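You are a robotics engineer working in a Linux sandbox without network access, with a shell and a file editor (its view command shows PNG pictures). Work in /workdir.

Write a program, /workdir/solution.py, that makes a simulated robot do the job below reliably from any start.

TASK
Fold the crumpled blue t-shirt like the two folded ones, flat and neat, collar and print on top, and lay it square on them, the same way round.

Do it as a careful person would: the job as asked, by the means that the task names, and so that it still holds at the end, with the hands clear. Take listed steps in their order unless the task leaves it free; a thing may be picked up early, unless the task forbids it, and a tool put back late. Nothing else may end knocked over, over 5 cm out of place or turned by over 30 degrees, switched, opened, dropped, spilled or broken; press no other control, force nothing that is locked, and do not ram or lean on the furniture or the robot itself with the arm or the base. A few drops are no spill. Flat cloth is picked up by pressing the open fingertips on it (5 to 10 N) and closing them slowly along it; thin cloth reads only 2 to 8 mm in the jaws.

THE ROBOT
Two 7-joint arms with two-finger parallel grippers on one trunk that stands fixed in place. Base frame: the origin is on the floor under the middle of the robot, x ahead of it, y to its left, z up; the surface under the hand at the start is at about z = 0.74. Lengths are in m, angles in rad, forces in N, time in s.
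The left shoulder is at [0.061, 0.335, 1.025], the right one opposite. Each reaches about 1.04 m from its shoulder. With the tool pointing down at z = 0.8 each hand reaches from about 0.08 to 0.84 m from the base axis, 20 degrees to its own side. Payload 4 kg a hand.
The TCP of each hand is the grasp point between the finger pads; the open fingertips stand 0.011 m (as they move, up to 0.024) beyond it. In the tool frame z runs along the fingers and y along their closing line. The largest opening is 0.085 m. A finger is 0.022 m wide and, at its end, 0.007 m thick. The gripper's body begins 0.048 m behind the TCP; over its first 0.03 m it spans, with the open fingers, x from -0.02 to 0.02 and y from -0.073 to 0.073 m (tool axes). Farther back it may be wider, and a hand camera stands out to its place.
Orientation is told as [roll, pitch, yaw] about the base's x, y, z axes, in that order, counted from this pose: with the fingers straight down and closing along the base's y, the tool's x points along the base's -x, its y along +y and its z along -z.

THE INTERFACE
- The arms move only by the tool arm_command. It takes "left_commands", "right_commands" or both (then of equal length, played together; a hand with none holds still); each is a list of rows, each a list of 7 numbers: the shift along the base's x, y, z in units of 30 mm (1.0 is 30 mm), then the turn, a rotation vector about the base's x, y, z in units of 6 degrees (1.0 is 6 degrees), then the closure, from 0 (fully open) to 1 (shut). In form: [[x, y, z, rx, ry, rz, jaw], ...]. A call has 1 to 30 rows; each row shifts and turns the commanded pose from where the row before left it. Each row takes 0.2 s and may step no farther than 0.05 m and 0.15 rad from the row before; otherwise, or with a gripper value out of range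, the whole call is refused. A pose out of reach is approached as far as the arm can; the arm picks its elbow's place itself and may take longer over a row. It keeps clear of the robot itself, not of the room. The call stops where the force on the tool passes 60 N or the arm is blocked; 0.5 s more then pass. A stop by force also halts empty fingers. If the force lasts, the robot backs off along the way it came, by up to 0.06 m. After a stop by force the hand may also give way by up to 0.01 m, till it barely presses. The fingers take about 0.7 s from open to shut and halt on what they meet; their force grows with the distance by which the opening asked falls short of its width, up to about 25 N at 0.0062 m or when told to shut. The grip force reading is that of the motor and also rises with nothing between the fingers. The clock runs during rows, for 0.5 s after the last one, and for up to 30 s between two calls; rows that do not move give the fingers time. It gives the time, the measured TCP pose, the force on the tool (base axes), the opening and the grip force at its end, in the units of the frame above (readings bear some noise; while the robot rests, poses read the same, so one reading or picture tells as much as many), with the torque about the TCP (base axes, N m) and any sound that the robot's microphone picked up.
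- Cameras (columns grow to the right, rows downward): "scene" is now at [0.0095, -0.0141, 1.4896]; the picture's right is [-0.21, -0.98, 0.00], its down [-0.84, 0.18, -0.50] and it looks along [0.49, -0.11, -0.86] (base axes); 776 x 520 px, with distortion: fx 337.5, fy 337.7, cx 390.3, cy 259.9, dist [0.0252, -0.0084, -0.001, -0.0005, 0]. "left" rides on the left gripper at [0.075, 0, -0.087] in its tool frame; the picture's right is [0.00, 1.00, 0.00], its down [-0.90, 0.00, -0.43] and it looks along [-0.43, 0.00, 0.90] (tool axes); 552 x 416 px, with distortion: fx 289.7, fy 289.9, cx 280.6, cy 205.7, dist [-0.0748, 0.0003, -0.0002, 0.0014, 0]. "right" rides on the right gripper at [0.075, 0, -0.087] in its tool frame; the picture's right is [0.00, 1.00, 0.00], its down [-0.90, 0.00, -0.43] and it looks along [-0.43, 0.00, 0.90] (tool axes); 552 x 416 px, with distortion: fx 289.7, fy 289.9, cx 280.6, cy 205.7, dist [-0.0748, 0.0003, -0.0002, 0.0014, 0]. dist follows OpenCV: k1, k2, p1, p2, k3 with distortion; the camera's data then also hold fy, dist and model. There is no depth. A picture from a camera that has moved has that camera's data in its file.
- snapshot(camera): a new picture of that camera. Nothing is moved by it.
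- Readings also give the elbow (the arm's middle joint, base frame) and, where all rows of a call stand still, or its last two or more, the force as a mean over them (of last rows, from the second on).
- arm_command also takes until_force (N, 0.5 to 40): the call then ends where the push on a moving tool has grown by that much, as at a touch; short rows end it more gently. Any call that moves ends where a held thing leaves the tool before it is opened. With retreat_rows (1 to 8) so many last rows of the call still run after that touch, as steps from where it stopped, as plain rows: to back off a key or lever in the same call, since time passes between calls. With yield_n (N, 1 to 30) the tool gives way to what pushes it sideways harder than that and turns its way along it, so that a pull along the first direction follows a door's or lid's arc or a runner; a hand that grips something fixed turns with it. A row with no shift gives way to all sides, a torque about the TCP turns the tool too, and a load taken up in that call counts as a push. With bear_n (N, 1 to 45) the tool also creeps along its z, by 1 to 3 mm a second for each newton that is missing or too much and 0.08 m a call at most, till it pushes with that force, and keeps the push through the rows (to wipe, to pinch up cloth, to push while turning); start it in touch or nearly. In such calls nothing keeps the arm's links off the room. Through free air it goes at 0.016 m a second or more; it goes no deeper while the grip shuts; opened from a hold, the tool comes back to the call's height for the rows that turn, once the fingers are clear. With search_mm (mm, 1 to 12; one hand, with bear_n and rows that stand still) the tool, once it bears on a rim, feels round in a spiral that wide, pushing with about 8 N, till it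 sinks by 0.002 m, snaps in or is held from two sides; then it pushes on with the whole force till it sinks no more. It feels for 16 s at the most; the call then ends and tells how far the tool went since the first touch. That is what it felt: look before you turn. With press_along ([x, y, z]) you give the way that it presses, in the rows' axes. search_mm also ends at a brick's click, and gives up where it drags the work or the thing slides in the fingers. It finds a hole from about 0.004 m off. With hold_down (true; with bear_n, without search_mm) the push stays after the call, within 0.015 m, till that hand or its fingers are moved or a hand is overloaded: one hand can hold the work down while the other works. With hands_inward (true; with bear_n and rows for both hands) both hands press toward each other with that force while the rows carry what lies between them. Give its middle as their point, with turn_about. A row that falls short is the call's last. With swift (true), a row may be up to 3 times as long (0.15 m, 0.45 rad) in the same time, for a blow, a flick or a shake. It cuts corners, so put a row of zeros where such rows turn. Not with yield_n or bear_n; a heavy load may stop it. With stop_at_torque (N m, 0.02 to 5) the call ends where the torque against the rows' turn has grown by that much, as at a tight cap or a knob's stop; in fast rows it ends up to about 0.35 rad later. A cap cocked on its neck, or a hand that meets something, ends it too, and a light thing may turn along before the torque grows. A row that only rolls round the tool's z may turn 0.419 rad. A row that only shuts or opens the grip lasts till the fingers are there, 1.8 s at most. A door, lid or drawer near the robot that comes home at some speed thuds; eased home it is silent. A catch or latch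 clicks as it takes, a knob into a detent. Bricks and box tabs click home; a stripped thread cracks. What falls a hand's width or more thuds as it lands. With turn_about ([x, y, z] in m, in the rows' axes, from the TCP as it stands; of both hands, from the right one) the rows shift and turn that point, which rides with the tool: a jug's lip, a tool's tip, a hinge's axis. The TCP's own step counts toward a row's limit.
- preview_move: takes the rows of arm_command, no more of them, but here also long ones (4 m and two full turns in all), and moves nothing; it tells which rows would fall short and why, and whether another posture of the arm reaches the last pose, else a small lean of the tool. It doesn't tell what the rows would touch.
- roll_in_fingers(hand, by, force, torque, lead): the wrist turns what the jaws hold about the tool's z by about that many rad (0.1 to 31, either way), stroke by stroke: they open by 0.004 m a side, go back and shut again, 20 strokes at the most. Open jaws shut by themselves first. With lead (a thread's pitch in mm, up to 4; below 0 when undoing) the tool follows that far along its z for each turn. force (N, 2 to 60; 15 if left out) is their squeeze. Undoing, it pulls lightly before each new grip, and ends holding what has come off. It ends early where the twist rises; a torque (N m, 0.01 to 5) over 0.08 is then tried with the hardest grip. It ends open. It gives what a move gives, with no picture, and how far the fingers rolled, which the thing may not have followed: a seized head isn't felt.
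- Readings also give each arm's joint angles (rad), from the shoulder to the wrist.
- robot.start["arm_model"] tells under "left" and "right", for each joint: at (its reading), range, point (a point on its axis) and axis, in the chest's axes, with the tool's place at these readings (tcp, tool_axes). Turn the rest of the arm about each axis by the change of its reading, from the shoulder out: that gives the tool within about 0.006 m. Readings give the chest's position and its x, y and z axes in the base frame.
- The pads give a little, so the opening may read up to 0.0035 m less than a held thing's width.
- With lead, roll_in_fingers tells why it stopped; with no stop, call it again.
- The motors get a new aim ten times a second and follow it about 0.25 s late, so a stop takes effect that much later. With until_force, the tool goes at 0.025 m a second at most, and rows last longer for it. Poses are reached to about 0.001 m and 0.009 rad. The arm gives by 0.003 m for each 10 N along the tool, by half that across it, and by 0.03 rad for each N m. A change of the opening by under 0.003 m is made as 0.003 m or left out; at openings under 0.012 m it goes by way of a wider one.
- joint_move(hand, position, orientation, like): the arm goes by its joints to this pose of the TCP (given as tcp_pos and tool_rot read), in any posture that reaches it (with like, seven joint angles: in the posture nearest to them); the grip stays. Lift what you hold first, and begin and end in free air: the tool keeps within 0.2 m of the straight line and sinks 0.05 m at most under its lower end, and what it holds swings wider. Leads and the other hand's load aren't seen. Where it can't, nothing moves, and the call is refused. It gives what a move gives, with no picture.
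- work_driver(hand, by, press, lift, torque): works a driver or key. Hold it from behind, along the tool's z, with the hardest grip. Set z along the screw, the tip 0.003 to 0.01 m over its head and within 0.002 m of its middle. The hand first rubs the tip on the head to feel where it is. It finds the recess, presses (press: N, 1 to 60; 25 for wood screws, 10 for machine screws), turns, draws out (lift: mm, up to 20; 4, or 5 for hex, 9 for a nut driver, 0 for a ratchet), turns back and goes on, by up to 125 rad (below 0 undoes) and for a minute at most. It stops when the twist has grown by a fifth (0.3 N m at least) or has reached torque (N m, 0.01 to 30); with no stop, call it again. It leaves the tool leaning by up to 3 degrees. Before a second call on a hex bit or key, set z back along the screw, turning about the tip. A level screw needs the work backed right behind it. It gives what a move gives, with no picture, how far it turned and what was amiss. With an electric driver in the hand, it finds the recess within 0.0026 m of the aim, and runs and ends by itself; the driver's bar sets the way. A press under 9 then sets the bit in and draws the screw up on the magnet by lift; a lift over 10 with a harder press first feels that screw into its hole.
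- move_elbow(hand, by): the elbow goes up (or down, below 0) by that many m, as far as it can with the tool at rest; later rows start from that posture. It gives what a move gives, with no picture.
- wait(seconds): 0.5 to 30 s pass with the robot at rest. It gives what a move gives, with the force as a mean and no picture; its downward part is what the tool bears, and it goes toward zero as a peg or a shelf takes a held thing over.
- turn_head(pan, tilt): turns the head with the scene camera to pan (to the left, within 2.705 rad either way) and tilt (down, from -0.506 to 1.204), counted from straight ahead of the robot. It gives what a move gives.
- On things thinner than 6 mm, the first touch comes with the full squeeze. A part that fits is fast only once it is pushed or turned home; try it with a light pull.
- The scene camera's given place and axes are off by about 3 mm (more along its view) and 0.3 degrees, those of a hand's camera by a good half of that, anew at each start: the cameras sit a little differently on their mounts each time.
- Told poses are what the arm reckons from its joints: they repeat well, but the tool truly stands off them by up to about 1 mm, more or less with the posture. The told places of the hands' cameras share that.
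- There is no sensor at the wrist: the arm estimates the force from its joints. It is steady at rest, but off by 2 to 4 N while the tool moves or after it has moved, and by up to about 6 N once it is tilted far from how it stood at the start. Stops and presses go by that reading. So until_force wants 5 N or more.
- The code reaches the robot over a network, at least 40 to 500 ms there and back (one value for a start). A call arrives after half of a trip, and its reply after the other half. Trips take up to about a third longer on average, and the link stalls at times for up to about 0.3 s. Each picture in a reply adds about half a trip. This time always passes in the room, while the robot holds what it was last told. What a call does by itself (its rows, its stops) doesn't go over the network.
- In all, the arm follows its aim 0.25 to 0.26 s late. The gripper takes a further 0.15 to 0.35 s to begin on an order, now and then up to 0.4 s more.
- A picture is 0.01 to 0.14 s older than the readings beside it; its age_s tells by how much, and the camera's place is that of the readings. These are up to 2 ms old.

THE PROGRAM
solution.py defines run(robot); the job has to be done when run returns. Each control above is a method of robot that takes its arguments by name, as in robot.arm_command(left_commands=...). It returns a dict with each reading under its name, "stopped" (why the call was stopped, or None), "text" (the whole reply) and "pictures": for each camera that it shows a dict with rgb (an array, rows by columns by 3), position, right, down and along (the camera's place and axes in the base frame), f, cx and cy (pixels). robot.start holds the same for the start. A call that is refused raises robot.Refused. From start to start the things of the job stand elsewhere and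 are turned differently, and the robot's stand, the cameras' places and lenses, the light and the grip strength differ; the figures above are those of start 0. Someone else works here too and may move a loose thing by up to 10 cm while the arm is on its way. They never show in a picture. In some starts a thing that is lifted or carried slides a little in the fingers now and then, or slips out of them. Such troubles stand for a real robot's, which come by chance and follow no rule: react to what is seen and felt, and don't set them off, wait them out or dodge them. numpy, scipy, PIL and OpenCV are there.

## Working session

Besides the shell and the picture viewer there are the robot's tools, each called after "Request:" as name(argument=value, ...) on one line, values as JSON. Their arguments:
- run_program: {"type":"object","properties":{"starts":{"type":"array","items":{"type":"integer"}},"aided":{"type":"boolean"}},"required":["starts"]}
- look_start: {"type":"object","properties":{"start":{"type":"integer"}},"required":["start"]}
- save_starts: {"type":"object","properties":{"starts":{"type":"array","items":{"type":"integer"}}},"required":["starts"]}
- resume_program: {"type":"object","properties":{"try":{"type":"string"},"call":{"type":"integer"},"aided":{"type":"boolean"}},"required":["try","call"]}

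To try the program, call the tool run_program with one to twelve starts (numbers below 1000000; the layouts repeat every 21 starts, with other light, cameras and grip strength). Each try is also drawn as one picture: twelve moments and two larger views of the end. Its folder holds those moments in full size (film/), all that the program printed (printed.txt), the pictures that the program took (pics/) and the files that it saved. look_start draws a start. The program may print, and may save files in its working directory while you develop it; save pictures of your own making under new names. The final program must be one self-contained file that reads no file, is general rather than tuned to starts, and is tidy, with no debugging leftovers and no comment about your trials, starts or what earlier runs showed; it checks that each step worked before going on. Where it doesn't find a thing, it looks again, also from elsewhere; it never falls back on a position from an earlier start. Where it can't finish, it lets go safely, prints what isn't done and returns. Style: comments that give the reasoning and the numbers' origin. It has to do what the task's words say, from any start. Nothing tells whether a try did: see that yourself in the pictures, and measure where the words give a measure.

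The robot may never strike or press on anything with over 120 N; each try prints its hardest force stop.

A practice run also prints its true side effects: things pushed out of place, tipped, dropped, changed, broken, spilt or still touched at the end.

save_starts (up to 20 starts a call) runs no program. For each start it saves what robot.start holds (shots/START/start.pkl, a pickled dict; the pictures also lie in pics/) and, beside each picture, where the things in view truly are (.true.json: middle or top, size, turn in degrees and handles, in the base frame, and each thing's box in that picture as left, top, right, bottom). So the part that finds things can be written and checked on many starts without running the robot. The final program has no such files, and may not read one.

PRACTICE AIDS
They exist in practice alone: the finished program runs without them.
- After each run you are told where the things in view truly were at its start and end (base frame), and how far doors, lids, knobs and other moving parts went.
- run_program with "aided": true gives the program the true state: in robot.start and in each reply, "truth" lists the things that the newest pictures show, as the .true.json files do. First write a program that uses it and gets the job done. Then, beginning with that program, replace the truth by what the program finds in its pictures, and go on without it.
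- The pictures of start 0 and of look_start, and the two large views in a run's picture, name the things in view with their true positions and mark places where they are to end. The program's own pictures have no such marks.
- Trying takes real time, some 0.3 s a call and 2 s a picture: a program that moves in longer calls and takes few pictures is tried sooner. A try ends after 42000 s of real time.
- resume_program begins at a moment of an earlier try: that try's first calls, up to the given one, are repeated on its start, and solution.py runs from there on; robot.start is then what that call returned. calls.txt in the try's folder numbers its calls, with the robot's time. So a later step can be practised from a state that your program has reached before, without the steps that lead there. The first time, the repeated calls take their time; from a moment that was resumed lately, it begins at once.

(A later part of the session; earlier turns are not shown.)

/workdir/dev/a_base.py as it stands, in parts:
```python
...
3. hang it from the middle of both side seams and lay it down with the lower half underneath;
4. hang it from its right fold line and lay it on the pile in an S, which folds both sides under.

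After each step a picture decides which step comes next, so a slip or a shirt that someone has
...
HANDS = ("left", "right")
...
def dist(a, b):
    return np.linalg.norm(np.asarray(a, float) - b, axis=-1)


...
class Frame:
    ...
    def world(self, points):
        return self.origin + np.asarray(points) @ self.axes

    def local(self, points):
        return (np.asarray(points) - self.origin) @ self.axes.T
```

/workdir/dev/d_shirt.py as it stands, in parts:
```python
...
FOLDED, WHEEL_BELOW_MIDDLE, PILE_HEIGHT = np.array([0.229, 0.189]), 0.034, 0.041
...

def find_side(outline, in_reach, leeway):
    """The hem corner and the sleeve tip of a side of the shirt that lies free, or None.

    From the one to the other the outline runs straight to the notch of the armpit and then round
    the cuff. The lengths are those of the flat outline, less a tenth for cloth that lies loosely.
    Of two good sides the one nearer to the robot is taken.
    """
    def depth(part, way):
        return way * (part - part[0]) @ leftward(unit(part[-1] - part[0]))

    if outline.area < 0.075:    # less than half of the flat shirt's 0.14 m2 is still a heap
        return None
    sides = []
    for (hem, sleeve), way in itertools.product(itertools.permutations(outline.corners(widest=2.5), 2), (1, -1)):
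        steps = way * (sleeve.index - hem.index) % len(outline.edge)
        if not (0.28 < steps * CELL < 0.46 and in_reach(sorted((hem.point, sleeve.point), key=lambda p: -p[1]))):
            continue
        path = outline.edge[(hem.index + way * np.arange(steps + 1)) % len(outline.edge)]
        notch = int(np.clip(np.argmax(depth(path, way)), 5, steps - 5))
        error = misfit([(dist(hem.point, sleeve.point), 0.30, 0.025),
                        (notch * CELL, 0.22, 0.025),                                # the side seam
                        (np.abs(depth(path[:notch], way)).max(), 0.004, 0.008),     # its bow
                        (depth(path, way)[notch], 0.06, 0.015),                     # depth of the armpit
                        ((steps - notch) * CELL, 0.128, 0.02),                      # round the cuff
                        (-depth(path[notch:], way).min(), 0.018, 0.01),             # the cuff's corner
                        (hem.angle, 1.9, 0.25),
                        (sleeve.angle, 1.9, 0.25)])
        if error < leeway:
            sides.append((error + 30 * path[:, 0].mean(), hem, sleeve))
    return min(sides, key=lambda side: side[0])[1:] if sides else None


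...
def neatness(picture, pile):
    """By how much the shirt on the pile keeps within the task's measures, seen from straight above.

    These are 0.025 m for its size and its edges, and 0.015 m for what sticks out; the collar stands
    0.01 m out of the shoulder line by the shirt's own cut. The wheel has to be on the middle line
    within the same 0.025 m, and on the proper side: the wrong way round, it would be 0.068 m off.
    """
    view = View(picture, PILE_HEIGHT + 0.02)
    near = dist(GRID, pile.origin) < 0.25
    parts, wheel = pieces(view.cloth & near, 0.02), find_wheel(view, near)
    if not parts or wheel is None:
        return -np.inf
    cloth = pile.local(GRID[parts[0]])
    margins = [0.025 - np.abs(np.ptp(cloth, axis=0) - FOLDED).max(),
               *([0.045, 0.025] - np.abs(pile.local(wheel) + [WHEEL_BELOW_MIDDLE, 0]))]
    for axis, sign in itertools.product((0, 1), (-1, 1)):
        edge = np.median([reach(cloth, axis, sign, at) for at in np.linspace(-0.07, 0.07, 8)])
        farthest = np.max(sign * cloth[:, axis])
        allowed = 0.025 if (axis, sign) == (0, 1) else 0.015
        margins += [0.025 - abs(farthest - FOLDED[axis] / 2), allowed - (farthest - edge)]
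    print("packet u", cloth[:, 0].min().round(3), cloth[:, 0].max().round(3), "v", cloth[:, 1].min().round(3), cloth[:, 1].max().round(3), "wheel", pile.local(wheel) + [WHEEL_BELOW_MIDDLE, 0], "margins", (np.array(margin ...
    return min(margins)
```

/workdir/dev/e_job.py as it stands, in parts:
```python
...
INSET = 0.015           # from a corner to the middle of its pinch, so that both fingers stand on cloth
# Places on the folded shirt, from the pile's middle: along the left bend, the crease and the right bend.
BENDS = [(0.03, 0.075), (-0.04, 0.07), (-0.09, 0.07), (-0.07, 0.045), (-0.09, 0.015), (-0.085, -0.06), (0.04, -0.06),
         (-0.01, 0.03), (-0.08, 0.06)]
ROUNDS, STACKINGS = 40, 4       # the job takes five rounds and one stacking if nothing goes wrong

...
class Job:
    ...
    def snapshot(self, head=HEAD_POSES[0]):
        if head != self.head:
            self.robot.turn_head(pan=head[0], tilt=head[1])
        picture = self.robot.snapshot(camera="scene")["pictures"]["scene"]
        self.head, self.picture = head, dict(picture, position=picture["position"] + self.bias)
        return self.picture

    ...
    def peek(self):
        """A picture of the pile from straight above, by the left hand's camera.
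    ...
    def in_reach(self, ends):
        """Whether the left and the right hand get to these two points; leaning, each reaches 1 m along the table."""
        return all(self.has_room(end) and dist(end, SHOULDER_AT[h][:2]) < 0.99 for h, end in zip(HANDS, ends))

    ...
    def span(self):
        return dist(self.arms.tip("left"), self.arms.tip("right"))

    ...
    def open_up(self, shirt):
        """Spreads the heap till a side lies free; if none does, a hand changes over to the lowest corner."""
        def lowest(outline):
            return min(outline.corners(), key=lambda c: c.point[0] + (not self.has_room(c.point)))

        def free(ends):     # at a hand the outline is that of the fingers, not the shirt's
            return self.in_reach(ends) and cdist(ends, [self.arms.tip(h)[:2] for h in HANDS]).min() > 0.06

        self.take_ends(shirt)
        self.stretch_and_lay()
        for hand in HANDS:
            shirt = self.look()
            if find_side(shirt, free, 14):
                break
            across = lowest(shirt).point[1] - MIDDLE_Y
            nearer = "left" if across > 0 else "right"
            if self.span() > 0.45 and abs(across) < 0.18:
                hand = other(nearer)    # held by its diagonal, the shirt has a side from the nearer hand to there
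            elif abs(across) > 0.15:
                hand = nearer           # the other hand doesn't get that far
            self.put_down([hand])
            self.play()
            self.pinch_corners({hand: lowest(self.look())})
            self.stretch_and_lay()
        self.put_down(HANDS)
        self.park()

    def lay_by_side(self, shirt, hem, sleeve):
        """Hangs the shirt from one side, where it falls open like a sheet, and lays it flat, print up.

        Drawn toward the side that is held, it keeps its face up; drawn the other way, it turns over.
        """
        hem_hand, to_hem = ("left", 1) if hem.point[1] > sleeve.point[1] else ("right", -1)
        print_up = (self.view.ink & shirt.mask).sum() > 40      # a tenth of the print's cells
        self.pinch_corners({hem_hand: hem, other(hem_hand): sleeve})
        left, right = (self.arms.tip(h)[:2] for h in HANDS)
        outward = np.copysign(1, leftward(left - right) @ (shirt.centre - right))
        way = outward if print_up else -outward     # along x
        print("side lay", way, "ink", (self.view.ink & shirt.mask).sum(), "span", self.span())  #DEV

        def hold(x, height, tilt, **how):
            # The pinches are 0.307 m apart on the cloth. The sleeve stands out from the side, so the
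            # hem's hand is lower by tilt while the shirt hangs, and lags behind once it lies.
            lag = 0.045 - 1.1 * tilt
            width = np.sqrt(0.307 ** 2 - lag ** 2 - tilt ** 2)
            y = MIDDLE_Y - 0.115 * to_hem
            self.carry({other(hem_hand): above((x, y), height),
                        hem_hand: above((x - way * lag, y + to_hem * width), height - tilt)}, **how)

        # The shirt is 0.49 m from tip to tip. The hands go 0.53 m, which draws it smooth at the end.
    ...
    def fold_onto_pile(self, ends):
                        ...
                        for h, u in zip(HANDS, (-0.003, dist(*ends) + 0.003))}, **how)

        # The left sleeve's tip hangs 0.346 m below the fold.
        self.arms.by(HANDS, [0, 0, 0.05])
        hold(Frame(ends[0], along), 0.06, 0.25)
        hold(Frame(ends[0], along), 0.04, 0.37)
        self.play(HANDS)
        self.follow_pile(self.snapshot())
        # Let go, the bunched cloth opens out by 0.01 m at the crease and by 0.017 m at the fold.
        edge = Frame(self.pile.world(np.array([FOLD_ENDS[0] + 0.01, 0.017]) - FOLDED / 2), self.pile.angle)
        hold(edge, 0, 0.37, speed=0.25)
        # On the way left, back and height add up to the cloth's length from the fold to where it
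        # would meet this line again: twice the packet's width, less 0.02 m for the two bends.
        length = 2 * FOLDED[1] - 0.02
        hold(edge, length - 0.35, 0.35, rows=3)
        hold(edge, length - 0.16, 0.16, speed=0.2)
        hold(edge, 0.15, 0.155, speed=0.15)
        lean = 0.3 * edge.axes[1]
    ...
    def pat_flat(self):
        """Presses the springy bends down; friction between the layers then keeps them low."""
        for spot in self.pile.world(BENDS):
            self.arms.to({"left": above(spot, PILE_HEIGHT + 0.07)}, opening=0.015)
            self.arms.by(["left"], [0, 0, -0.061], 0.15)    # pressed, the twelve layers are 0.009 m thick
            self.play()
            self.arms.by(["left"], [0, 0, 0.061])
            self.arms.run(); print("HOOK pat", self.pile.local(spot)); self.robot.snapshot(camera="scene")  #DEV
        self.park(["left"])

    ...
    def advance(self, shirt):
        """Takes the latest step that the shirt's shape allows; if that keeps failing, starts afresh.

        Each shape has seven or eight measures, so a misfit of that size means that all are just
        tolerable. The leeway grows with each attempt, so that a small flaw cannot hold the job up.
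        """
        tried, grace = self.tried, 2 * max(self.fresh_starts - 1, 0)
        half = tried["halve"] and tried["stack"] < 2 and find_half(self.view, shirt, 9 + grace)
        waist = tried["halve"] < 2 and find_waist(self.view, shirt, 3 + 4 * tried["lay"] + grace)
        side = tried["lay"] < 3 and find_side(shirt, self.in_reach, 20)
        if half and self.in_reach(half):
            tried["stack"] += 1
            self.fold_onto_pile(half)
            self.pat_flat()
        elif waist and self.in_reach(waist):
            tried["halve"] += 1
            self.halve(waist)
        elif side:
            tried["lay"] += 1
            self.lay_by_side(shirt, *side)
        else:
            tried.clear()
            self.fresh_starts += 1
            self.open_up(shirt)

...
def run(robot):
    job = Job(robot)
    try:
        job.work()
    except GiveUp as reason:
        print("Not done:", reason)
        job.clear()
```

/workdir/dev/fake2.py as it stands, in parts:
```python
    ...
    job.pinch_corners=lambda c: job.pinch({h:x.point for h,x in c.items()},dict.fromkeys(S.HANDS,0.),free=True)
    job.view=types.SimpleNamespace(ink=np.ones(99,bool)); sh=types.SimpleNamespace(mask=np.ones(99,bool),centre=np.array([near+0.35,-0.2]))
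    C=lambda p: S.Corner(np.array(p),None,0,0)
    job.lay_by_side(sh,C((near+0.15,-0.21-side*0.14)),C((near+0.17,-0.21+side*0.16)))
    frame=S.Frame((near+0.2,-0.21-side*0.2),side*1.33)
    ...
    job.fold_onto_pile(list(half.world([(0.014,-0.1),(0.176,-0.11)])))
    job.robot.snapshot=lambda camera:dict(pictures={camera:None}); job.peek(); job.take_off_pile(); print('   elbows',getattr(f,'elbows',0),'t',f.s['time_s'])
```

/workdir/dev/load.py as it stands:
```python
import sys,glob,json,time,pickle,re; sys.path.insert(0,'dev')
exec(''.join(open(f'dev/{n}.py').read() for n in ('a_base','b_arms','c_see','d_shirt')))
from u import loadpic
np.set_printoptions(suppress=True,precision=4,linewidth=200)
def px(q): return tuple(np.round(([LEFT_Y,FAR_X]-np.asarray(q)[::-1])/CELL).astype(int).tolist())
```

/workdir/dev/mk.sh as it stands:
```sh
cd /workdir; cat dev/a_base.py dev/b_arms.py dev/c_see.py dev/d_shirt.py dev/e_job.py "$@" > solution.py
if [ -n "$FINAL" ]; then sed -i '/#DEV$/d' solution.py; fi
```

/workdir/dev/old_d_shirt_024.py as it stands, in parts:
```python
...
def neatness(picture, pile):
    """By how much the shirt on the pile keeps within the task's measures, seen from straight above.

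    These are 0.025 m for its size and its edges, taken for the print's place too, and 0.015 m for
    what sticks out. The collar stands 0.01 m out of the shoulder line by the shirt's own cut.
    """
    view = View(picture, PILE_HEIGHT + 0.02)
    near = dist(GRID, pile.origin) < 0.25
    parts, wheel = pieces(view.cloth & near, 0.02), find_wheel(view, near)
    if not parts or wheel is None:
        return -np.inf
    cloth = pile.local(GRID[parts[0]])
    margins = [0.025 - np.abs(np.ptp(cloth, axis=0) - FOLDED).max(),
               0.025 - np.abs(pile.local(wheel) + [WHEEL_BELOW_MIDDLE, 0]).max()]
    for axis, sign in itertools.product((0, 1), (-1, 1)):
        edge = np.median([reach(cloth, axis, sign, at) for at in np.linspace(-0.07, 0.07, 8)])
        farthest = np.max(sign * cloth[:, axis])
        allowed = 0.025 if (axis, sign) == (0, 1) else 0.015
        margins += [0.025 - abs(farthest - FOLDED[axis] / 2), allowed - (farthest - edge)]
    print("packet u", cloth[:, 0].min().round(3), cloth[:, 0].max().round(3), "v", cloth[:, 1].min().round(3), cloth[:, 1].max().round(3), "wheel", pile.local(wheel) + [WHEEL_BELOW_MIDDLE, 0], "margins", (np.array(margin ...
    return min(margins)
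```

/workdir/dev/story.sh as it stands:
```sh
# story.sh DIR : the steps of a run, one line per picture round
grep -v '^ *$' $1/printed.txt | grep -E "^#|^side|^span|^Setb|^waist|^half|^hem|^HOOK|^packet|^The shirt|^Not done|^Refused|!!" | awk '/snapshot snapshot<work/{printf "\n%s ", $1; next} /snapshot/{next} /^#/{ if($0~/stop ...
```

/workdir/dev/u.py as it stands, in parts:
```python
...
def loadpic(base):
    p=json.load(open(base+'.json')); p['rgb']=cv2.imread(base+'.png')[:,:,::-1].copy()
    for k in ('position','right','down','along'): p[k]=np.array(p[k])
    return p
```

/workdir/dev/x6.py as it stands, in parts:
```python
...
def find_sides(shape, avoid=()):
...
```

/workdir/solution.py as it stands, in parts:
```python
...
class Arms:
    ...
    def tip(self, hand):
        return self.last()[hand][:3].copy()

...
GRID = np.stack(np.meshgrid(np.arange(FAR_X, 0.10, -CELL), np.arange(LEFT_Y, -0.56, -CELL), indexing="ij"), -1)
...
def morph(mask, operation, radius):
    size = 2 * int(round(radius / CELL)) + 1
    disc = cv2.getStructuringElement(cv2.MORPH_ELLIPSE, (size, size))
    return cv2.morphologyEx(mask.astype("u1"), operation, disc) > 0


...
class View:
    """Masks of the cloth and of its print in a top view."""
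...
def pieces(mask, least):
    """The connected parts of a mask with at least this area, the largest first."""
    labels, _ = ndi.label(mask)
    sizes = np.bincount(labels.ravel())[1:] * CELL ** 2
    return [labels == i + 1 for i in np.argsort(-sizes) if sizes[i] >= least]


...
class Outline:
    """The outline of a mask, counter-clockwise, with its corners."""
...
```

```bash
cd /workdir; for f in a_base b_arms c_see d_shirt e_job; do cp dev/$f.py dev/old_${f}_027.py; done
python3 - <<'EOF'
def sub(path, old, new):
    s = open(path).read(); assert s.count(old) == 1, (path, old[:60], s.count(old)); open(path, 'w').write(s.replace(old, new))
D, E = 'dev/d_shirt.py', 'dev/e_job.py'
sub(D, '''def find_side(outline, in_reach, leeway):
    """The hem corner and the sleeve tip of a side of the shirt that lies free, or None.

    From the one to the other the outline runs straight to the notch of the armpit and then round
    the cuff. The lengths are those of the flat outline, less a tenth for cloth that lies loosely.
    Of two good sides the one nearer to the robot is taken.
''', '''def find_sides(outline, in_reach, leeway):
    """The sides of the shirt that lie free, each as its misfit, its hem corner and its sleeve tip.

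    From the hem the outline runs straight to the notch of the armpit and then round the cuff.
    The lengths are those of the flat outline, less a tenth for cloth that lies loosely.
''')
sub(D, '''is still a heap
        return None''', '''is still a heap
        return []''')
sub(D, '''            sides.append((error + 30 * path[:, 0].mean(), hem, sleeve))
    return min(sides, key=lambda side: side[0])[1:] if sides else None
''', '''            sides.append((error, hem, sleeve))
    return sides
''')
sub(D, '''    0.01 m out of the shoulder line by the shirt's own cut. The wheel has to be on the middle line
    within the same 0.025 m, and on the proper side: the wrong way round, it would be 0.068 m off.
''', '''    0.01 m out of the shoulder line by the shirt's own cut. An edge that falls short blends with
    the pile under it, so the wheel too has to be within 0.025 m of where the pile has it.
''')
sub(D, '''               *([0.045, 0.025] - np.abs(pile.local(wheel) + [WHEEL_BELOW_MIDDLE, 0]))]''',
 '''               0.025 - np.abs(pile.local(wheel) + [WHEEL_BELOW_MIDDLE, 0]).max()]''')
sub(E, 'if find_side(shirt, free, 14):', 'if find_sides(shirt, free, 14):')
sub(E, '''    def lay_by_side(self, shirt, hem, sleeve):''', '''    def lay_by_side(self, shirt, sides):''')
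sub(E, '''        Drawn toward the side that is held, it keeps its face up; drawn the other way, it turns over.
        """
        hem_hand, to_hem = ("left", 1) if hem.point[1] > sleeve.point[1] else ("right", -1)
        print_up = (self.view.ink & shirt.mask).sum() > 40      # a tenth of the print's cells
''', '''        Drawn toward the side that is held, it keeps its face up; drawn the other way, it turns over.
        Toward the robot it comes out smoother, so the near side is best kept and the far one turned.
        """
        # Half the print covers 300 to 1000 cells that aren't blue; a flap brings 150 over from below.
        print_up = (morph(shirt.mask, cv2.MORPH_ERODE, 0.004) & ~self.view.blue).sum() > 200
        weight = 15 if print_up else -15
        _, hem, sleeve = min(sides, key=lambda side: side[0] + weight * (side[1].point[0] + side[2].point[0]))
        hem_hand, to_hem = ("left", 1) if hem.point[1] > sleeve.point[1] else ("right", -1)
''')
sub(E, '''        way = outward if print_up else -outward     # along x
        print("side lay", way, "ink", (self.view.ink & shirt.mask).sum(), "span", self.span())  #DEV
''', '''        way = outward if print_up else -outward     # along x
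        if not print_up and self.tried["lay"] == 1:     # till it has once lain flat, a flap may hide the print
            way = -1
        print("side lay", way, "ink", (morph(shirt.mask, cv2.MORPH_ERODE, 0.004) & ~self.view.blue).sum(), "span", self.span())  #DEV
''')
sub(E, '''2 * max(self.fresh_starts - 1, 0)''', '''max(self.fresh_starts - 1, 0)''')
sub(E, '''3 + 4 * tried["lay"] + grace''', '''2 + 2 * tried["lay"] + grace''')
sub(E, '''        side = tried["lay"] < 3 and find_side(shirt, self.in_reach, 20)''', '''        sides = tried["lay"] < 3 and find_sides(shirt, self.in_reach, 20)''')
sub(E, '''        elif side:
            tried["lay"] += 1
            self.lay_by_side(shirt, *side)''', '''        elif sides:
            tried["lay"] += 1
            self.lay_by_side(shirt, sides)''')
sub(E, 'opens out by 0.01 m at the crease and by 0.017 m at the fold', 'opens out by 0.004 m at the crease and by 0.013 m at the fold')
sub(E, 'FOLD_ENDS[0] + 0.01, 0.017', 'FOLD_ENDS[0] + 0.004, 0.013')
sub(E, '''            self.arms.run(); print("HOOK pat", self.pile.local(spot)); self.robot.snapshot(camera="scene")  #DEV
''', '')
sub(E, '''# Places on the folded shirt, from the pile's middle: along the left bend, the crease and the right bend.
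BENDS = [(0.03, 0.075), (-0.04, 0.07), (-0.09, 0.07), (-0.07, 0.045), (-0.09, 0.015), (-0.085, -0.06), (0.04, -0.06),
         (-0.01, 0.03), (-0.08, 0.06)]
''', '''# Where the folded shirt bulges, from the pile's middle: along its left bend, its crease and its right bend.
# The bend across the crease is the stiffest, so that corner comes again at the end.
BULGES = [(0.03, 0.075), (-0.04, 0.07), (-0.09, 0.07), (-0.07, 0.045), (-0.09, 0.015), (-0.085, -0.06),
          (0.04, -0.06), (-0.01, 0.03), (-0.08, 0.06)]
''')
sub(E, 'self.pile.world(BENDS)', 'self.pile.world(BULGES)')
sub('dev/a_base.py', '''lay it on the pile in an S, which folds both sides under.
''', '''lay it on the pile in an S, which folds both sides under;
5. pat the bends flat.
''')
sub('dev/fake2.py', "job.view=types.SimpleNamespace(ink=np.ones(99,bool)); sh=types.SimpleNamespace(mask=np.ones(99,bool)", "job.view=types.SimpleNamespace(blue=np.zeros((99,99),bool)); sh=types.SimpleNamespace(mask=np.ones((99,99),bool)")
sub('dev/fake2.py', "job.lay_by_side(sh,C((near+0.15,-0.21-side*0.14)),C((near+0.17,-0.21+side*0.16)))", "job.lay_by_side(sh,[(1,C((near+0.15,-0.21-side*0.14)),C((near+0.17,-0.21+side*0.16)))])")
sub('dev/fake2.py', "job.peek(); job.take", "job.pat_flat(); job.peek(); job.take")
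EOF
FINAL=1 sh dev/mk.sh; python3 dev/fake2.py 0 5 2>&1 | grep -v '^q' | cut -c1-170 | head -30; awk 'length>120' solution.py; cat > dev/t37.py <<'EOF'
"""what advance would do on each round picture of some runs"""
exec(open('dev/load.py').read())
import io,contextlib
for d in sys.argv[1:]:
    for f in sorted(glob.glob(f'runs/{d}/pics/*scene.png'))[2:]:
        p=loadpic(f[:-4]); v=View(p,0.005); ps=pieces(v.cloth&(GRID[...,1]<0.09)&(GRID[...,1]>-0.53),0.075)
        if not ps: continue
        o=Outline(ps[0]); s=find_sides(o,lambda e:True,20)
        if s: print(d,f[-13:-10],round(o.area,3),(morph(o.mask,cv2.MORPH_ERODE,0.004)&~v.blue).sum(),[(round(e,1),h.point.round(2).tolist(),k.point.round(2).tolist()) for e,h,k in s])
EOF
python3 dev/t37.py 027_start26 025_start14 026_start18 027_start34 027_start21 | cut -c1-200
```

```text
0 side -1 pile [0.44 0.21] 0
   half [ 0.45 -0.05]
    ['call', 'fold_onto_pile'] clear 0.048 ['left limit 0.94', 'right limit 0.85', 'right limit 0.86']
    ['call', 'fold_onto_pile'] clear 0.05 ['left limit 0.91', 'left limit 0.92', 'left limit 0.93']
    ['call', 'park'] clear 0.244 ['left j2 0.18', 'left j2 0.19', 'left limit 0.89']
    ['call', 'park'] clear 0.109 ['left limit 0.86', 'left limit 0.88']
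   elbows 0 t 336.0
0 side 1 pile [0.44 0.21] 0
    ['call', 'park'] clear 0.117 ['right limit 0.87', 'right limit 0.88']
5 side -1 pile [0.68 0.25] 7
   half [ 0.61 -0.04]
   elbows 1 t 333.9
5 side 1 pile [0.68 0.25] 7
027_start26 024 0.087 833 [(np.float64(2.0), [0.69, -0.1], [0.7, -0.39])]
027_start26 026 0.083 396 [(np.float64(2.7), [0.69, -0.1], [0.7, -0.39])]
027_start26 034 0.122 23 [(np.float64(10.4), [0.96, -0.02], [1.01, -0.33])]
027_start26 045 0.095 198 [(np.float64(15.6), [0.87, 0.03], [0.65, -0.09])]
027_start26 055 0.118 395 [(np.float64(19.9), [1.02, -0.05], [1.05, -0.39])]
027_start26 057 0.109 23 [(np.float64(9.9), [1.02, -0.05], [1.03, -0.36])]
027_start26 091 0.114 20 [(np.float64(2.9), [0.62, -0.07], [0.92, 0.03]), (np.float64(19.7), [0.62, -0.07], [0.86, -0.01]), (np.float64(8.0), [0.63, -0.37], [0.88, -0.46]), (np.float64(9.5), [0.63, -0
027_start26 095 0.104 23 [(np.float64(5.6), [0.62, -0.07], [0.91, 0.02]), (np.float64(1.3), [0.63, -0.37], [0.9, -0.47])]
027_start26 106 0.117 9 [(np.float64(2.8), [0.69, 0.03], [0.58, -0.26])]
027_start26 113 0.125 1549 [(np.float64(11.4), [0.98, -0.03], [1.0, -0.34]), (np.float64(5.6), [0.75, 0.03], [0.58, -0.23])]
027_start26 122 0.121 1502 [(np.float64(3.0), [0.55, -0.02], [0.51, -0.34])]
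027_start26 136 0.081 435 [(np.float64(19.5), [0.73, -0.08], [0.74, -0.38])]
027_start26 143 0.131 418 [(np.float64(10.4), [1.05, -0.07], [1.05, -0.39]), (np.float64(4.1), [0.81, 0.01], [0.6, -0.24])]
027_start26 145 0.121 11 [(np.float64(3.3), [0.81, 0.02], [0.61, -0.23])]
027_start26 156 0.127 1167 [(np.float64(5.6), [0.95, -0.01], [1.0, -0.34]), (np.float64(7.2), [0.65, 0.01], [0.55, -0.27]), (np.float64(15.8), [0.55, -0.27], [0.65, 0.01])]
027_start26 161 0.123 1531 [(np.float64(11.7), [0.56, -0.01], [0.51, -0.33])]
025_start14 025 0.09 993 [(np.float64(2.5), [0.6, -0.07], [0.59, -0.37])]
025_start14 027 0.087 920 [(np.float64(5.8), [0.6, -0.07], [0.6, -0.37])]
025_start14 033 0.126 1518 [(np.float64(7.1), [0.37, 0.0], [0.32, -0.33])]
025_start14 084 0.128 1571 [(np.float64(5.9), [0.47, -0.05], [0.79, 0.05])]
025_start14 086 0.129 1371 [(np.float64(16.5), [0.45, -0.05], [0.81, 0.04]), (np.float64(6.7), [0.49, -0.33], [0.78, -0.42])]
025_start14 093 0.136 13 [(np.float64(2.9), [0.66, -0.45], [0.5, -0.21]), (np.float64(19.7), [0.95, -0.39], [0.92, -0.04]), (np.float64(19.4), [0.95, -0.39], [0.66, -0.45])]
025_start14 097 0.131 17 [(np.float64(2.8), [0.66, -0.45], [0.5, -0.21])]
025_start14 107 0.13 865 [(np.float64(16.1), [0.5, -0.17], [0.6, -0.43]), (np.float64(8.1), [0.6, -0.43], [0.5, -0.17]), (np.float64(16.1), [0.89, -0.4], [0.93, -0.06])]
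025_start14 113 0.141 1579 [(np.float64(10.3), [0.37, -0.41], [0.32, -0.08]), (np.float64(5.0), [0.67, -0.43], [0.82, -0.15])]
026_start18 027 0.1 8 [(np.float64(1.0), [0.57, -0.1], [0.59, -0.41])]
026_start18 029 0.091 12 [(np.float64(1.6), [0.57, -0.1], [0.59, -0.41])]
026_start18 037 0.118 18 [(np.float64(10.7), [0.8, -0.01], [0.84, -0.34])]
026_start18 048 0.103 243 [(np.float64(16.1), [0.83, 0.01], [0.55, -0.11])]
026_start18 058 0.112 204 [(np.float64(3.4), [0.51, -0.07], [0.82, 0.02]), (np.float64(7.0), [0.52, -0.38], [0.79, -0.46]), (np.float64(4.5), [0.52, -0.38], [0.83, -0.46])]
026_start18 060 0.108 163 [(np.float64(4.2), [0.5, -0.07], [0.82, 0.02]), (np.float64(8.6), [0.54, -0.38], [0.82, -0.45])]
026_start18 070 0.105 1443 [(np.float64(10.8), [0.56, -0.38], [0.52, -0.07]), (np.float64(14.4), [0.87, -0.38], [0.9, -0.08])]
026_start18 078 0.134 1538 [(np.float64(18.7), [0.33, -0.42], [0.3, -0.09])]
026_start18 091 0.076 1160 [(np.float64(16.5), [0.35, -0.2], [0.54, 0.05])]
027_start34 041 0.124 28 [(np.float64(3.7), [0.89, -0.06], [0.58, -0.03])]
027_start34 043 0.117 34 [(np.float64(2.9), [0.89, -0.06], [0.58, -0.03])]
027_start34 072 0.089 24 [(np.float64(18.6), [0.64, -0.07], [0.6, -0.38])]
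027_start34 098 0.089 313 [(np.float64(4.8), [0.8, -0.43], [0.52, -0.33])]
027_start34 113 0.122 1443 [(np.float64(6.0), [0.36, -0.4], [0.31, -0.09])]
027_start21 025 0.101 1214 [(np.float64(0.9), [0.54, -0.1], [0.57, -0.4])]
027_start21 027 0.095 1190 [(np.float64(1.1), [0.55, -0.1], [0.56, -0.41])]
027_start21 033 0.132 1555 [(np.float64(3.5), [0.61, 0.03], [0.77, -0.23]), (np.float64(4.5), [0.34, -0.0], [0.3, -0.33])]
```

```bash
cd /workdir; cat > dev/t38.py <<'EOF'
"""sides seen in open_up's loop near a holding hand, and what the next picture shows"""
exec(open('dev/load.py').read())
for d in sorted(glob.glob('runs/02[1-7]_start*')):
    L=open(d+'/printed.txt').read().split('\n'); S=sorted(glob.glob(d+'/pics/*scene.png'))[1:]; k=-1; tips={}; wait=False
    for l in L:
        m=re.match(r'     ([lr]) \[(.*?)\]',l)
        if m: tips[m[1]]=np.array(m[2].split(),float)
        if l.startswith('#') and ' snapshot ' in l and 'peek<' not in l and 'stereo' not in l and 'side_view' not in l and 'neat<' not in l:
            k+=1
            loop='look<open_up' in l and all(t[2]<0.8 for t in tips.values())
            if not(loop or wait): continue
            p=loadpic(S[k][:-4]); v=View(p,0.005); o=Outline(pieces(v.cloth&(GRID[...,1]<0.09)&(GRID[...,1]>-0.53),0.01)[0]); s=find_sides(o,lambda e:max(e[0][0],e[1][0])<0.99,20)
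            T=np.array([t[:2] for t in tips.values()]); r=[(round(float(e),1),round(float(cdist([h.point,c.point],T).min()),2)) for e,h,c in s]
            if wait: print('   ->',l.split()[4],r); wait=False
            elif r and all(x[1]<0.06 or x[0]>14 for x in r) and min(r)[0]<14: print(d[5:],S[k][-13:-10],round(o.area,3),r,end=''); wait=True
EOF
python3 dev/t38.py | cut -c1-200
```

```text
021_start1 093 0.111 [(5.2, 0.05), (7.0, 0.05)]   -> snapshot<work [(2.7, 0.05), (6.3, 0.02), (13.4, 0.03)]
021_start4 213 0.086 [(8.7, 0.01), (17.1, 0.01)]   -> snapshot<search<look<open_up [(18.4, 0.05)]
021_start4 220 0.101 [(4.8, 0.05), (9.8, 0.04)]   -> snapshot<work [(10.2, 0.1)]
021_start4 251 0.097 [(4.8, 0.04)]   -> snapshot<work [(9.0, 0.02), (17.6, 0.09)]
023_start10 063 0.109 [(16.4, 0.05), (2.7, 0.02)]   -> snapshot<search<look<open_up [(11.7, 0.06)]
023_start10 071 0.112 [(4.0, 0.03), (4.5, 0.04)]   -> snapshot<work [(11.0, 0.02), (6.6, 0.0), (4.4, 0.04)]
023_start10 139 0.086 [(4.5, 0.02)]   -> snapshot<work [(3.8, 0.01)]
023_start11 142 0.102 [(7.4, 0.02)]   -> snapshot<work [(5.4, 0.06)]
023_start11 182 0.109 [(11.9, 0.05)]   -> snapshot<work []
023_start3 054 0.086 [(9.1, 0.02)]   -> snapshot<work [(4.4, 0.01)]
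023_start3 094 0.126 [(3.7, 0.05)]   -> snapshot<work [(10.9, 0.04)]
025_start14 084 0.128 [(5.9, 0.03)]   -> snapshot<search<look<open_up [(16.5, 0.04), (6.7, 0.03)]
027_start34 041 0.124 [(3.7, 0.02)]   -> snapshot<search<look<open_up [(2.9, 0.02)]
```

```bash
cd /workdir; python3 - <<'EOF'
def sub(path, old, new):
    s = open(path).read(); assert s.count(old) == 1, (path, old[:60], s.count(old)); open(path, 'w').write(s.replace(old, new))
E = 'dev/e_job.py'
sub(E, '''        def free(ends):     # at a hand the outline is that of the fingers, not the shirt's
            return self.in_reach(ends) and cdist(ends, [self.arms.tip(h)[:2] for h in HANDS]).min() > 0.06

''', '''        def loose(sleeve):      # hung from a sleeve, the shirt has its collar flapped over
            return all(dist(sleeve.point, self.arms.tip(h)[:2]) > 0.06 for h in HANDS)

''')
sub(E, 'if find_sides(shirt, free, 14):', 'if any(loose(sleeve) for _, _, sleeve in find_sides(shirt, self.in_reach, 14)):')
EOF
cat > dev/y_top.py <<'EOF'

_neat = Job.lies_neatly
def neat(self):
    ok = _neat(self); self.snapshot(); return ok
Job.lies_neatly = neat
EOF
sh dev/mk.sh dev/y_top.py dev/z_debug.py; cat > dev/t39.py <<'EOF'
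"""whole-program dry run on a recorded run's pictures"""
import sys,glob,subprocess
P=sorted(glob.glob(f'runs/{sys.argv[2]}/pics/*.png')); P=[p for p in P if not p.split('/')[-1].startswith('000')]
print(subprocess.run(['python3','dev/fake.py',sys.argv[1]]+P,capture_output=True,text=True,timeout=500).stdout[-200000:])
EOF
python3 dev/fake.py 17 $(ls runs/025_start17/pics/*.png | grep -v '/000_') 2>&1 | grep -vE "^ *$|^     [lr] |^#|^q|WARN" | cut -c1-150 | head -20
```

```text
pile [0.521 0.23 ] 22.423892017421146 front 0.28799999999999915 close (array([0.526, 0.231]), np.float64(23.452119552617837))
pile now (array([0.527, 0.23 ]), np.float64(22.02192188793066))
span 0.525
pile now (array([0.527, 0.23 ]), np.float64(21.742965442869686))
side lay -1.0 ink 1235 span 0.2972451583813369
pile now (array([0.527, 0.23 ]), np.float64(21.923306877205025))
waist [[0.6765150993974034, -0.1396160587718499], [0.3933118269778296, -0.20147355551540566]] -77.7 seen [ 0.29   0.14   0.003  0.002  0.077 -0.005 -0
pile now (array([0.527, 0.23 ]), np.float64(21.978816021920085))
half [ 0.433 -0.049] -36.3 seen [ 0.09   0.004  0.231 -0.006 -0.008  0.091  0.162  0.16 ] error 1.7 area 0.0754
pile now (array([0.526, 0.23 ]), np.float64(22.580311872855884))
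packet u -0.112 0.118 v -0.097 0.095 wheel [0.015 0.005] margins [22 10 22 12 21 17 23 12 24 14]
The shirt is on the pile, with 10 mm to spare.
```

Request:
run_program(starts=[1055,2113,4218,21001,63004,210007,420010,840011], aided=true)

```text
start 1055: the program ran to its end; ended at 180 s after 60 calls; force stops 0; side effects: none; picture: runs/028_start1055/film.png
truly, at the start (base frame, m): blue t-shirt middle [0.681, -0.101, 0.765], its own corners (two of the hem, then the upper outer ends) [[0.62, -0.13, 0.742], [0.69, -0.124, 0.767], [0.628, -0.037, 0.741], [0.693, -0.18, 0.741]], the middle of its top edge [0.716, -0.006, 0.741], 20% lying open; folded blue t-shirt middle [0.685, 0.242, 0.771], turned -82.0 degrees; folded blue t-shirt middle [0.687, 0.239, 0.75], turned -84.0 degrees; hub axle middle [0.225, -0.58, 0.833], turned 180.0 degrees
truly, at the end (base frame, m): blue t-shirt middle [0.671, 0.24, 0.794], its own corners (two of the hem, then the upper outer ends) [[0.738, 0.241, 0.786], [0.757, 0.211, 0.795], [0.696, 0.282, 0.791], [0.71, 0.205, 0.782]], the middle of its top edge [0.798, 0.257, 0.785], 29% lying open; folded blue t-shirt middle [0.685, 0.242, 0.771], turned -82.0 degrees; folded blue t-shirt middle [0.687, 0.239, 0.75], turned -84.0 degrees

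start 2113: the program ran to its end; ended at 158 s after 59 calls; force stops 0; side effects: none; picture: runs/028_start2113/film.png
truly, at the start (base frame, m): blue t-shirt middle [0.476, -0.107, 0.765], its own corners (two of the hem, then the upper outer ends) [[0.408, -0.104, 0.742], [0.473, -0.132, 0.767], [0.459, -0.025, 0.741], [0.449, -0.183, 0.741]], the middle of its top edge [0.551, -0.039, 0.741], 20% lying open; folded blue t-shirt middle [0.569, 0.189, 0.771], turned -69.0 degrees; folded blue t-shirt middle [0.571, 0.183, 0.75], turned -72.0 degrees
truly, at the end (base frame, m): blue t-shirt middle [0.56, 0.183, 0.794], its own corners (two of the hem, then the upper outer ends) [[0.634, 0.226, 0.784], [0.653, 0.167, 0.789], [0.576, 0.217, 0.798], [0.595, 0.167, 0.783]], the middle of its top edge [0.679, 0.217, 0.783], 29% lying open; folded blue t-shirt middle [0.569, 0.189, 0.771], turned -69.0 degrees; folded blue t-shirt middle [0.571, 0.183, 0.75], turned -72.0 degrees

start 4218: the program ran to its end; ended at 169 s after 56 calls; force stops 0; side effects: none; picture: runs/028_start4218/film.png
truly, at the start (base frame, m): blue t-shirt middle [0.357, -0.097, 0.765], its own corners (two of the hem, then the upper outer ends) [[0.293, -0.12, 0.742], [0.363, -0.121, 0.767], [0.31, -0.028, 0.741], [0.361, -0.177, 0.741]], the middle of its top edge [0.401, -0.006, 0.741], 21% lying open; folded blue t-shirt middle [0.398, 0.209, 0.771], turned -64.0 degrees; folded blue t-shirt middle [0.4, 0.198, 0.75], turned -66.0 degrees
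truly, at the end (base frame, m): blue t-shirt middle [0.385, 0.207, 0.793], its own corners (two of the hem, then the upper outer ends) [[0.454, 0.234, 0.783], [0.478, 0.184, 0.793], [0.401, 0.25, 0.791], [0.41, 0.186, 0.783]], the middle of its top edge [0.502, 0.259, 0.787], 31% lying open; folded blue t-shirt middle [0.398, 0.209, 0.771], turned -64.0 degrees; folded blue t-shirt middle [0.4, 0.198, 0.75], turned -66.0 degrees

start 21001: the program ran to its end; ended at 310 s after 99 calls; force stops 1, the hardest at 60 N; side effects: none; picture: runs/028_start21001/film.png
truly, at the start (base frame, m): blue t-shirt middle [0.452, -0.089, 0.765], its own corners (two of the hem, then the upper outer ends) [[0.386, -0.1, 0.742], [0.454, -0.114, 0.767], [0.418, -0.012, 0.741], [0.442, -0.168, 0.741]], the middle of its top edge [0.512, -0.007, 0.741], 21% lying open; folded blue t-shirt middle [0.529, 0.222, 0.771], turned -100.0 degrees; folded blue t-shirt middle [0.525, 0.21, 0.75], turned -103.0 degrees
truly, at the end (base frame, m): blue t-shirt middle [0.517, 0.224, 0.792], its own corners (two of the hem, then the upper outer ends) [[0.602, 0.23, 0.783], [0.597, 0.181, 0.783], [0.552, 0.241, 0.788], [0.524, 0.201, 0.788]], the middle of its top edge [0.63, 0.199, 0.783], 30% lying open; folded blue t-shirt middle [0.529, 0.222, 0.771], turned -100.0 degrees; folded blue t-shirt middle [0.525, 0.21, 0.75], turned -103.0 degrees

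start 63004: the program ran to its end; ended at 365 s after 113 calls; force stops 1, the hardest at 60 N; side effects: none; picture: runs/028_start63004/film.png
truly, at the start (base frame, m): blue t-shirt middle [0.563, -0.118, 0.765], its own corners (two of the hem, then the upper outer ends) [[0.497, -0.128, 0.742], [0.565, -0.143, 0.767], [0.53, -0.041, 0.741], [0.552, -0.197, 0.741]], the middle of its top edge [0.624, -0.037, 0.741], 21% lying open; folded blue t-shirt middle [0.715, 0.195, 0.771], turned -109.0 degrees; folded blue t-shirt middle [0.71, 0.19, 0.75], turned -112.0 degrees
truly, at the end (base frame, m): blue t-shirt middle [0.71, 0.204, 0.794], its own corners (two of the hem, then the upper outer ends) [[0.776, 0.178, 0.784], [0.75, 0.116, 0.793], [0.752, 0.216, 0.797], [0.733, 0.153, 0.783]], the middle of its top edge [0.826, 0.169, 0.786], 30% lying open; folded blue t-shirt middle [0.715, 0.195, 0.771], turned -109.0 degrees; folded blue t-shirt middle [0.71, 0.19, 0.75], turned -112.0 degrees

start 210007: the program ran to its end; ended at 154 s after 58 calls; force stops 0; side effects: none; picture: runs/028_start210007/film.png
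truly, at the start (base frame, m): blue t-shirt middle [0.517, -0.096, 0.765], its own corners (two of the hem, then the upper outer ends) [[0.452, -0.078, 0.742], [0.508, -0.119, 0.767], [0.518, -0.012, 0.741], [0.474, -0.164, 0.741]], the middle of its top edge [0.605, -0.046, 0.741], 21% lying open; folded blue t-shirt middle [0.474, 0.246, 0.771], turned -99.0 degrees; folded blue t-shirt middle [0.471, 0.232, 0.75], turned -102.0 degrees
truly, at the end (base frame, m): blue t-shirt middle [0.468, 0.245, 0.792], its own corners (two of the hem, then the upper outer ends) [[0.556, 0.243, 0.783], [0.548, 0.193, 0.783], [0.505, 0.267, 0.793], [0.478, 0.204, 0.782]], the middle of its top edge [0.585, 0.226, 0.783], 29% lying open; folded blue t-shirt middle [0.474, 0.246, 0.771], turned -99.0 degrees; folded blue t-shirt middle [0.471, 0.232, 0.75], turned -102.0 degrees

start 420010: the program ran to its end; ended at 183 s after 61 calls; force stops 0; side effects: none; picture: runs/028_start420010/film.png
truly, at the start (base frame, m): blue t-shirt middle [0.421, -0.102, 0.765], its own corners (two of the hem, then the upper outer ends) [[0.354, -0.093, 0.742], [0.416, -0.127, 0.767], [0.411, -0.019, 0.741], [0.388, -0.175, 0.741]], the middle of its top edge [0.502, -0.041, 0.741], 21% lying open; folded blue t-shirt middle [0.514, 0.225, 0.771], turned -59.0 degrees; folded blue t-shirt middle [0.516, 0.214, 0.75], turned -62.0 degrees
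truly, at the end (base frame, m): blue t-shirt middle [0.507, 0.224, 0.794], its own corners (two of the hem, then the upper outer ends) [[0.573, 0.255, 0.783], [0.586, 0.207, 0.789], [0.522, 0.251, 0.796], [0.554, 0.211, 0.783]], the middle of its top edge [0.609, 0.286, 0.783], 30% lying open; folded blue t-shirt middle [0.514, 0.225, 0.771], turned -59.0 degrees; folded blue t-shirt middle [0.516, 0.214, 0.75], turned -62.0 degrees

start 840011: the program ran to its end; ended at 171 s after 59 calls; force stops 0; side effects: none; picture: runs/028_start840011/film.png
truly, at the start (base frame, m): blue t-shirt middle [0.453, -0.076, 0.765], its own corners (two of the hem, then the upper outer ends) [[0.386, -0.065, 0.742], [0.447, -0.1, 0.767], [0.445, 0.007, 0.741], [0.418, -0.148, 0.741]], the middle of its top edge [0.535, -0.017, 0.741], 21% lying open; folded blue t-shirt middle [0.471, 0.179, 0.771], turned -83.0 degrees; folded blue t-shirt middle [0.473, 0.174, 0.75], turned -86.0 degrees
truly, at the end (base frame, m): blue t-shirt middle [0.46, 0.179, 0.793], its own corners (two of the hem, then the upper outer ends) [[0.528, 0.173, 0.783], [0.548, 0.134, 0.789], [0.501, 0.202, 0.791], [0.473, 0.144, 0.782]], the middle of its top edge [0.583, 0.194, 0.784], 30% lying open; folded blue t-shirt middle [0.471, 0.178, 0.771], turned -83.0 degrees; folded blue t-shirt middle [0.473, 0.174, 0.75], turned -86.0 degrees
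```

```bash
cd /workdir; for d in runs/028_start*; do echo == $d; sh dev/story.sh $d | cut -c1-330 | tail -n +2; grep "^     l " $d/printed.txt | tail -n +2| sed 's/.*elb \[//; s/\]//' | awk '{if($2>m)m=$2}END{print "max elbow y", m}'; done;  python3 dev/fin.py 028 | sed 's/ own.*//' | cut -c1-200
```

```text
== runs/028_start1055
#10 take_ends stretch_and_lay open_up 0.47 stretch_and_lay open_up 
#20 {way -1 ink 811} lay_by_side 
#24 {waist err 17.9} {way -1 ink 1049} lay_by_side 
#28 {waist err 2.8} halve 
#34 {half err 4.0} fold_onto_pile play fold_onto_pile pat_flat 
#54 lies_neatly peek {packet u -0.127 0.112 v -0.096 0.093 wheel [0.01  0.004] margins [15 15 13 11 23 21 23 12 24 14]} {The shirt is on the pile, with 11 mm to spare.} 
max elbow y 0.31
== runs/028_start210007
#12 take_ends stretch_and_lay open_up 0.45 stretch_and_lay open_up 
#22 {way -1 ink 1103} lay_by_side 
#26 {waist err 0.2} halve 
#32 {half err 1.9} fold_onto_pile pat_flat 
#51 lies_neatly peek {packet u -0.113 0.116 v -0.105 0.093 wheel [0.008 0.001] margins [17 17 24 10 23 19 15 13 23 15]} {The shirt is on the pile, with 10 mm to spare.} 
max elbow y 0.32
== runs/028_start21001
#11 take_ends stretch_and_lay open_up 0.45 stretch_and_lay open_up 
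#23 {way -1 ink 650} lay_by_side 
#27 {waist err 3.0} halve 
#33 {half err 1.4} {Refused: the controller broke the call off; the robot may have moved} {Setback: a move was cut short} <<stopped in row 11 (right hand): the force on the tool passed its limit at 60 N (the readin>> 
#38 take_ends stretch_and_lay open_up 0.47 stretch_and_lay open_up 
#48 {way -1 ink 436} lay_by_side 
#52 play play {way -1 ink 14} lay_by_side 
#66 {waist err 1.2} halve 
#73 {half err 1.1} fold_onto_pile pat_flat 
#90 lies_neatly peek peek {packet u -0.118 0.109 v -0.102 0.099 wheel [ 0.004 -0.001] margins [13 21 22 14 20 20 17 14 21 13]} {The shirt is on the pile, with 13 mm to spare.} 
max elbow y 0.32
== runs/028_start2113
#11 take_ends stretch_and_lay open_up 0.48 stretch_and_lay open_up 
#25 {way -1 ink 943} lay_by_side 
#29 {waist err 1.0} halve 
#34 {half err 1.9} fold_onto_pile pat_flat 
#52 lies_neatly peek {packet u -0.12 0.112 v -0.104 0.096 wheel [ 0.006 -0.001] margins [13 19 19 13 22 20 15 11 23 12]} {The shirt is on the pile, with 11 mm to spare.} 
max elbow y 0.31
== runs/028_start420010
#11 <<stopped in row 5 (right hand): the held thing left the tool; the commanded pose is now the>> take_ends {     !! stopped in row 5 (right hand): the held thing left the tool; the commanded pose is now the measured one} {Setback: a move was cut short} 
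#15 take_ends stretch_and_lay open_up 0.47 stretch_and_lay open_up 
#26 {way -1 ink 750} lay_by_side 
#30 {waist err 1.4} halve 
#36 {half err 1.3} fold_onto_pile pat_flat 
#54 lies_neatly peek {packet u -0.124 0.113 v -0.094 0.097 wheel [0.011 0.012] margins [17 13 15  7 24 19 25 14 22 14]} {The shirt is on the pile, with 7 mm to spare.} 
max elbow y 0.31
== runs/028_start4218
#10 take_ends stretch_and_lay open_up 0.47 stretch_and_lay open_up 
#22 {way -1 ink 1160} lay_by_side 
#26 {waist err 1.3} halve 
#31 {half err 1.0} fold_onto_pile pat_flat 
#49 lies_neatly peek {packet u -0.127 0.114 v -0.096 0.101 wheel [0.001 0.002] margins [13 23 13 12 25 20 23 15 19 14]} {The shirt is on the pile, with 12 mm to spare.} 
max elbow y 0.27
== runs/028_start63004
#11 take_ends stretch_and_lay open_up 0.48 stretch_and_lay open_up 
#21 {way -1 ink 1086} lay_by_side 
#26 {waist err 1.6} halve 
#32 {half err 3.9} {Refused: the controller broke the call off; the robot may have moved} {Setback: a move was cut short} <<stopped in row 11 (left hand): the force on the tool passed its limit at 60 N (the reading>> 
#37 take_ends stretch_and_lay open_up 0.40 stretch_and_lay open_up stretch_and_lay open_up 0.28 stretch_and_lay open_up 
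#58 play play {way -1 ink 1337} lay_by_side play lay_by_side 
#71 {waist err 5.7} {way -1 ink 1675} lay_by_side 
#76 {waist err 6.9} halve play halve halve 
#88 {half err 6.6} fold_onto_pile pat_flat 
#105 lies_neatly peek {packet u -0.122 0.114 v -0.092 0.101 wheel [0.015 0.013] margins [18 10 18 11 24 21 23 13 18 14]} {The shirt is on the pile, with 10 mm to spare.} 
max elbow y 0.31
== runs/028_start840011
#12 take_ends stretch_and_lay open_up 0.48 stretch_and_lay open_up 
#25 {way -1 ink 1283} lay_by_side 
#29 {waist err 0.8} halve 
#35 {half err 3.0} fold_onto_pile pat_flat 
#53 lies_neatly peek {packet u -0.126 0.115 v -0.1 0.097 wheel [0.006 0.007] margins [13 18 14  8 25 18 20 13 23 13]} {The shirt is on the pile, with 8 mm to spare.} 
max elbow y 0.29
028_start1055 seen pile [-0.005 -0.008] top 0.818 neck [ 0.114 -0.001] box [[0.095, -0.096], [0.097, 0.083], [-0.112, 0.079], [-0.107, -0.086]]
028_start210007 seen pile [0.001 0.002] top 0.817 neck [ 0.113 -0.002] box [[0.093, 0.091], [-0.103, 0.077], [-0.101, -0.096], [0.092, -0.102]]
028_start21001 seen pile [ 0.004 -0.   ] top 0.817 neck [ 0.103 -0.005] box [[0.097, 0.094], [-0.093, 0.091], [-0.113, -0.09], [0.096, -0.085]]
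028_start2113 seen pile [-0.002  0.007] top 0.817 neck [ 0.113 -0.013] box [[0.091, -0.103], [0.095, 0.086], [-0.107, 0.064], [-0.112, -0.086]]
028_start420010 seen pile [0.002 0.003] top 0.814 neck [0.113 0.003] box [[0.093, -0.091], [0.097, 0.103], [-0.119, 0.064], [-0.111, -0.08]]
028_start4218 seen pile [0.001 0.003] top 0.82 neck [ 0.115 -0.001] box [[0.098, -0.089], [0.095, 0.093], [-0.112, 0.083], [-0.112, -0.086]]
028_start63004 seen pile [-0.001 -0.002] top 0.814 neck [0.113 0.012] box [[0.108, 0.097], [-0.114, 0.073], [-0.106, -0.073], [0.098, -0.092]]
028_start840011 seen pile [-0.006  0.   ] top 0.816 neck [0.113 0.002] box [[0.095, -0.091], [0.095, 0.087], [-0.118, 0.076], [-0.102, -0.09]]
```

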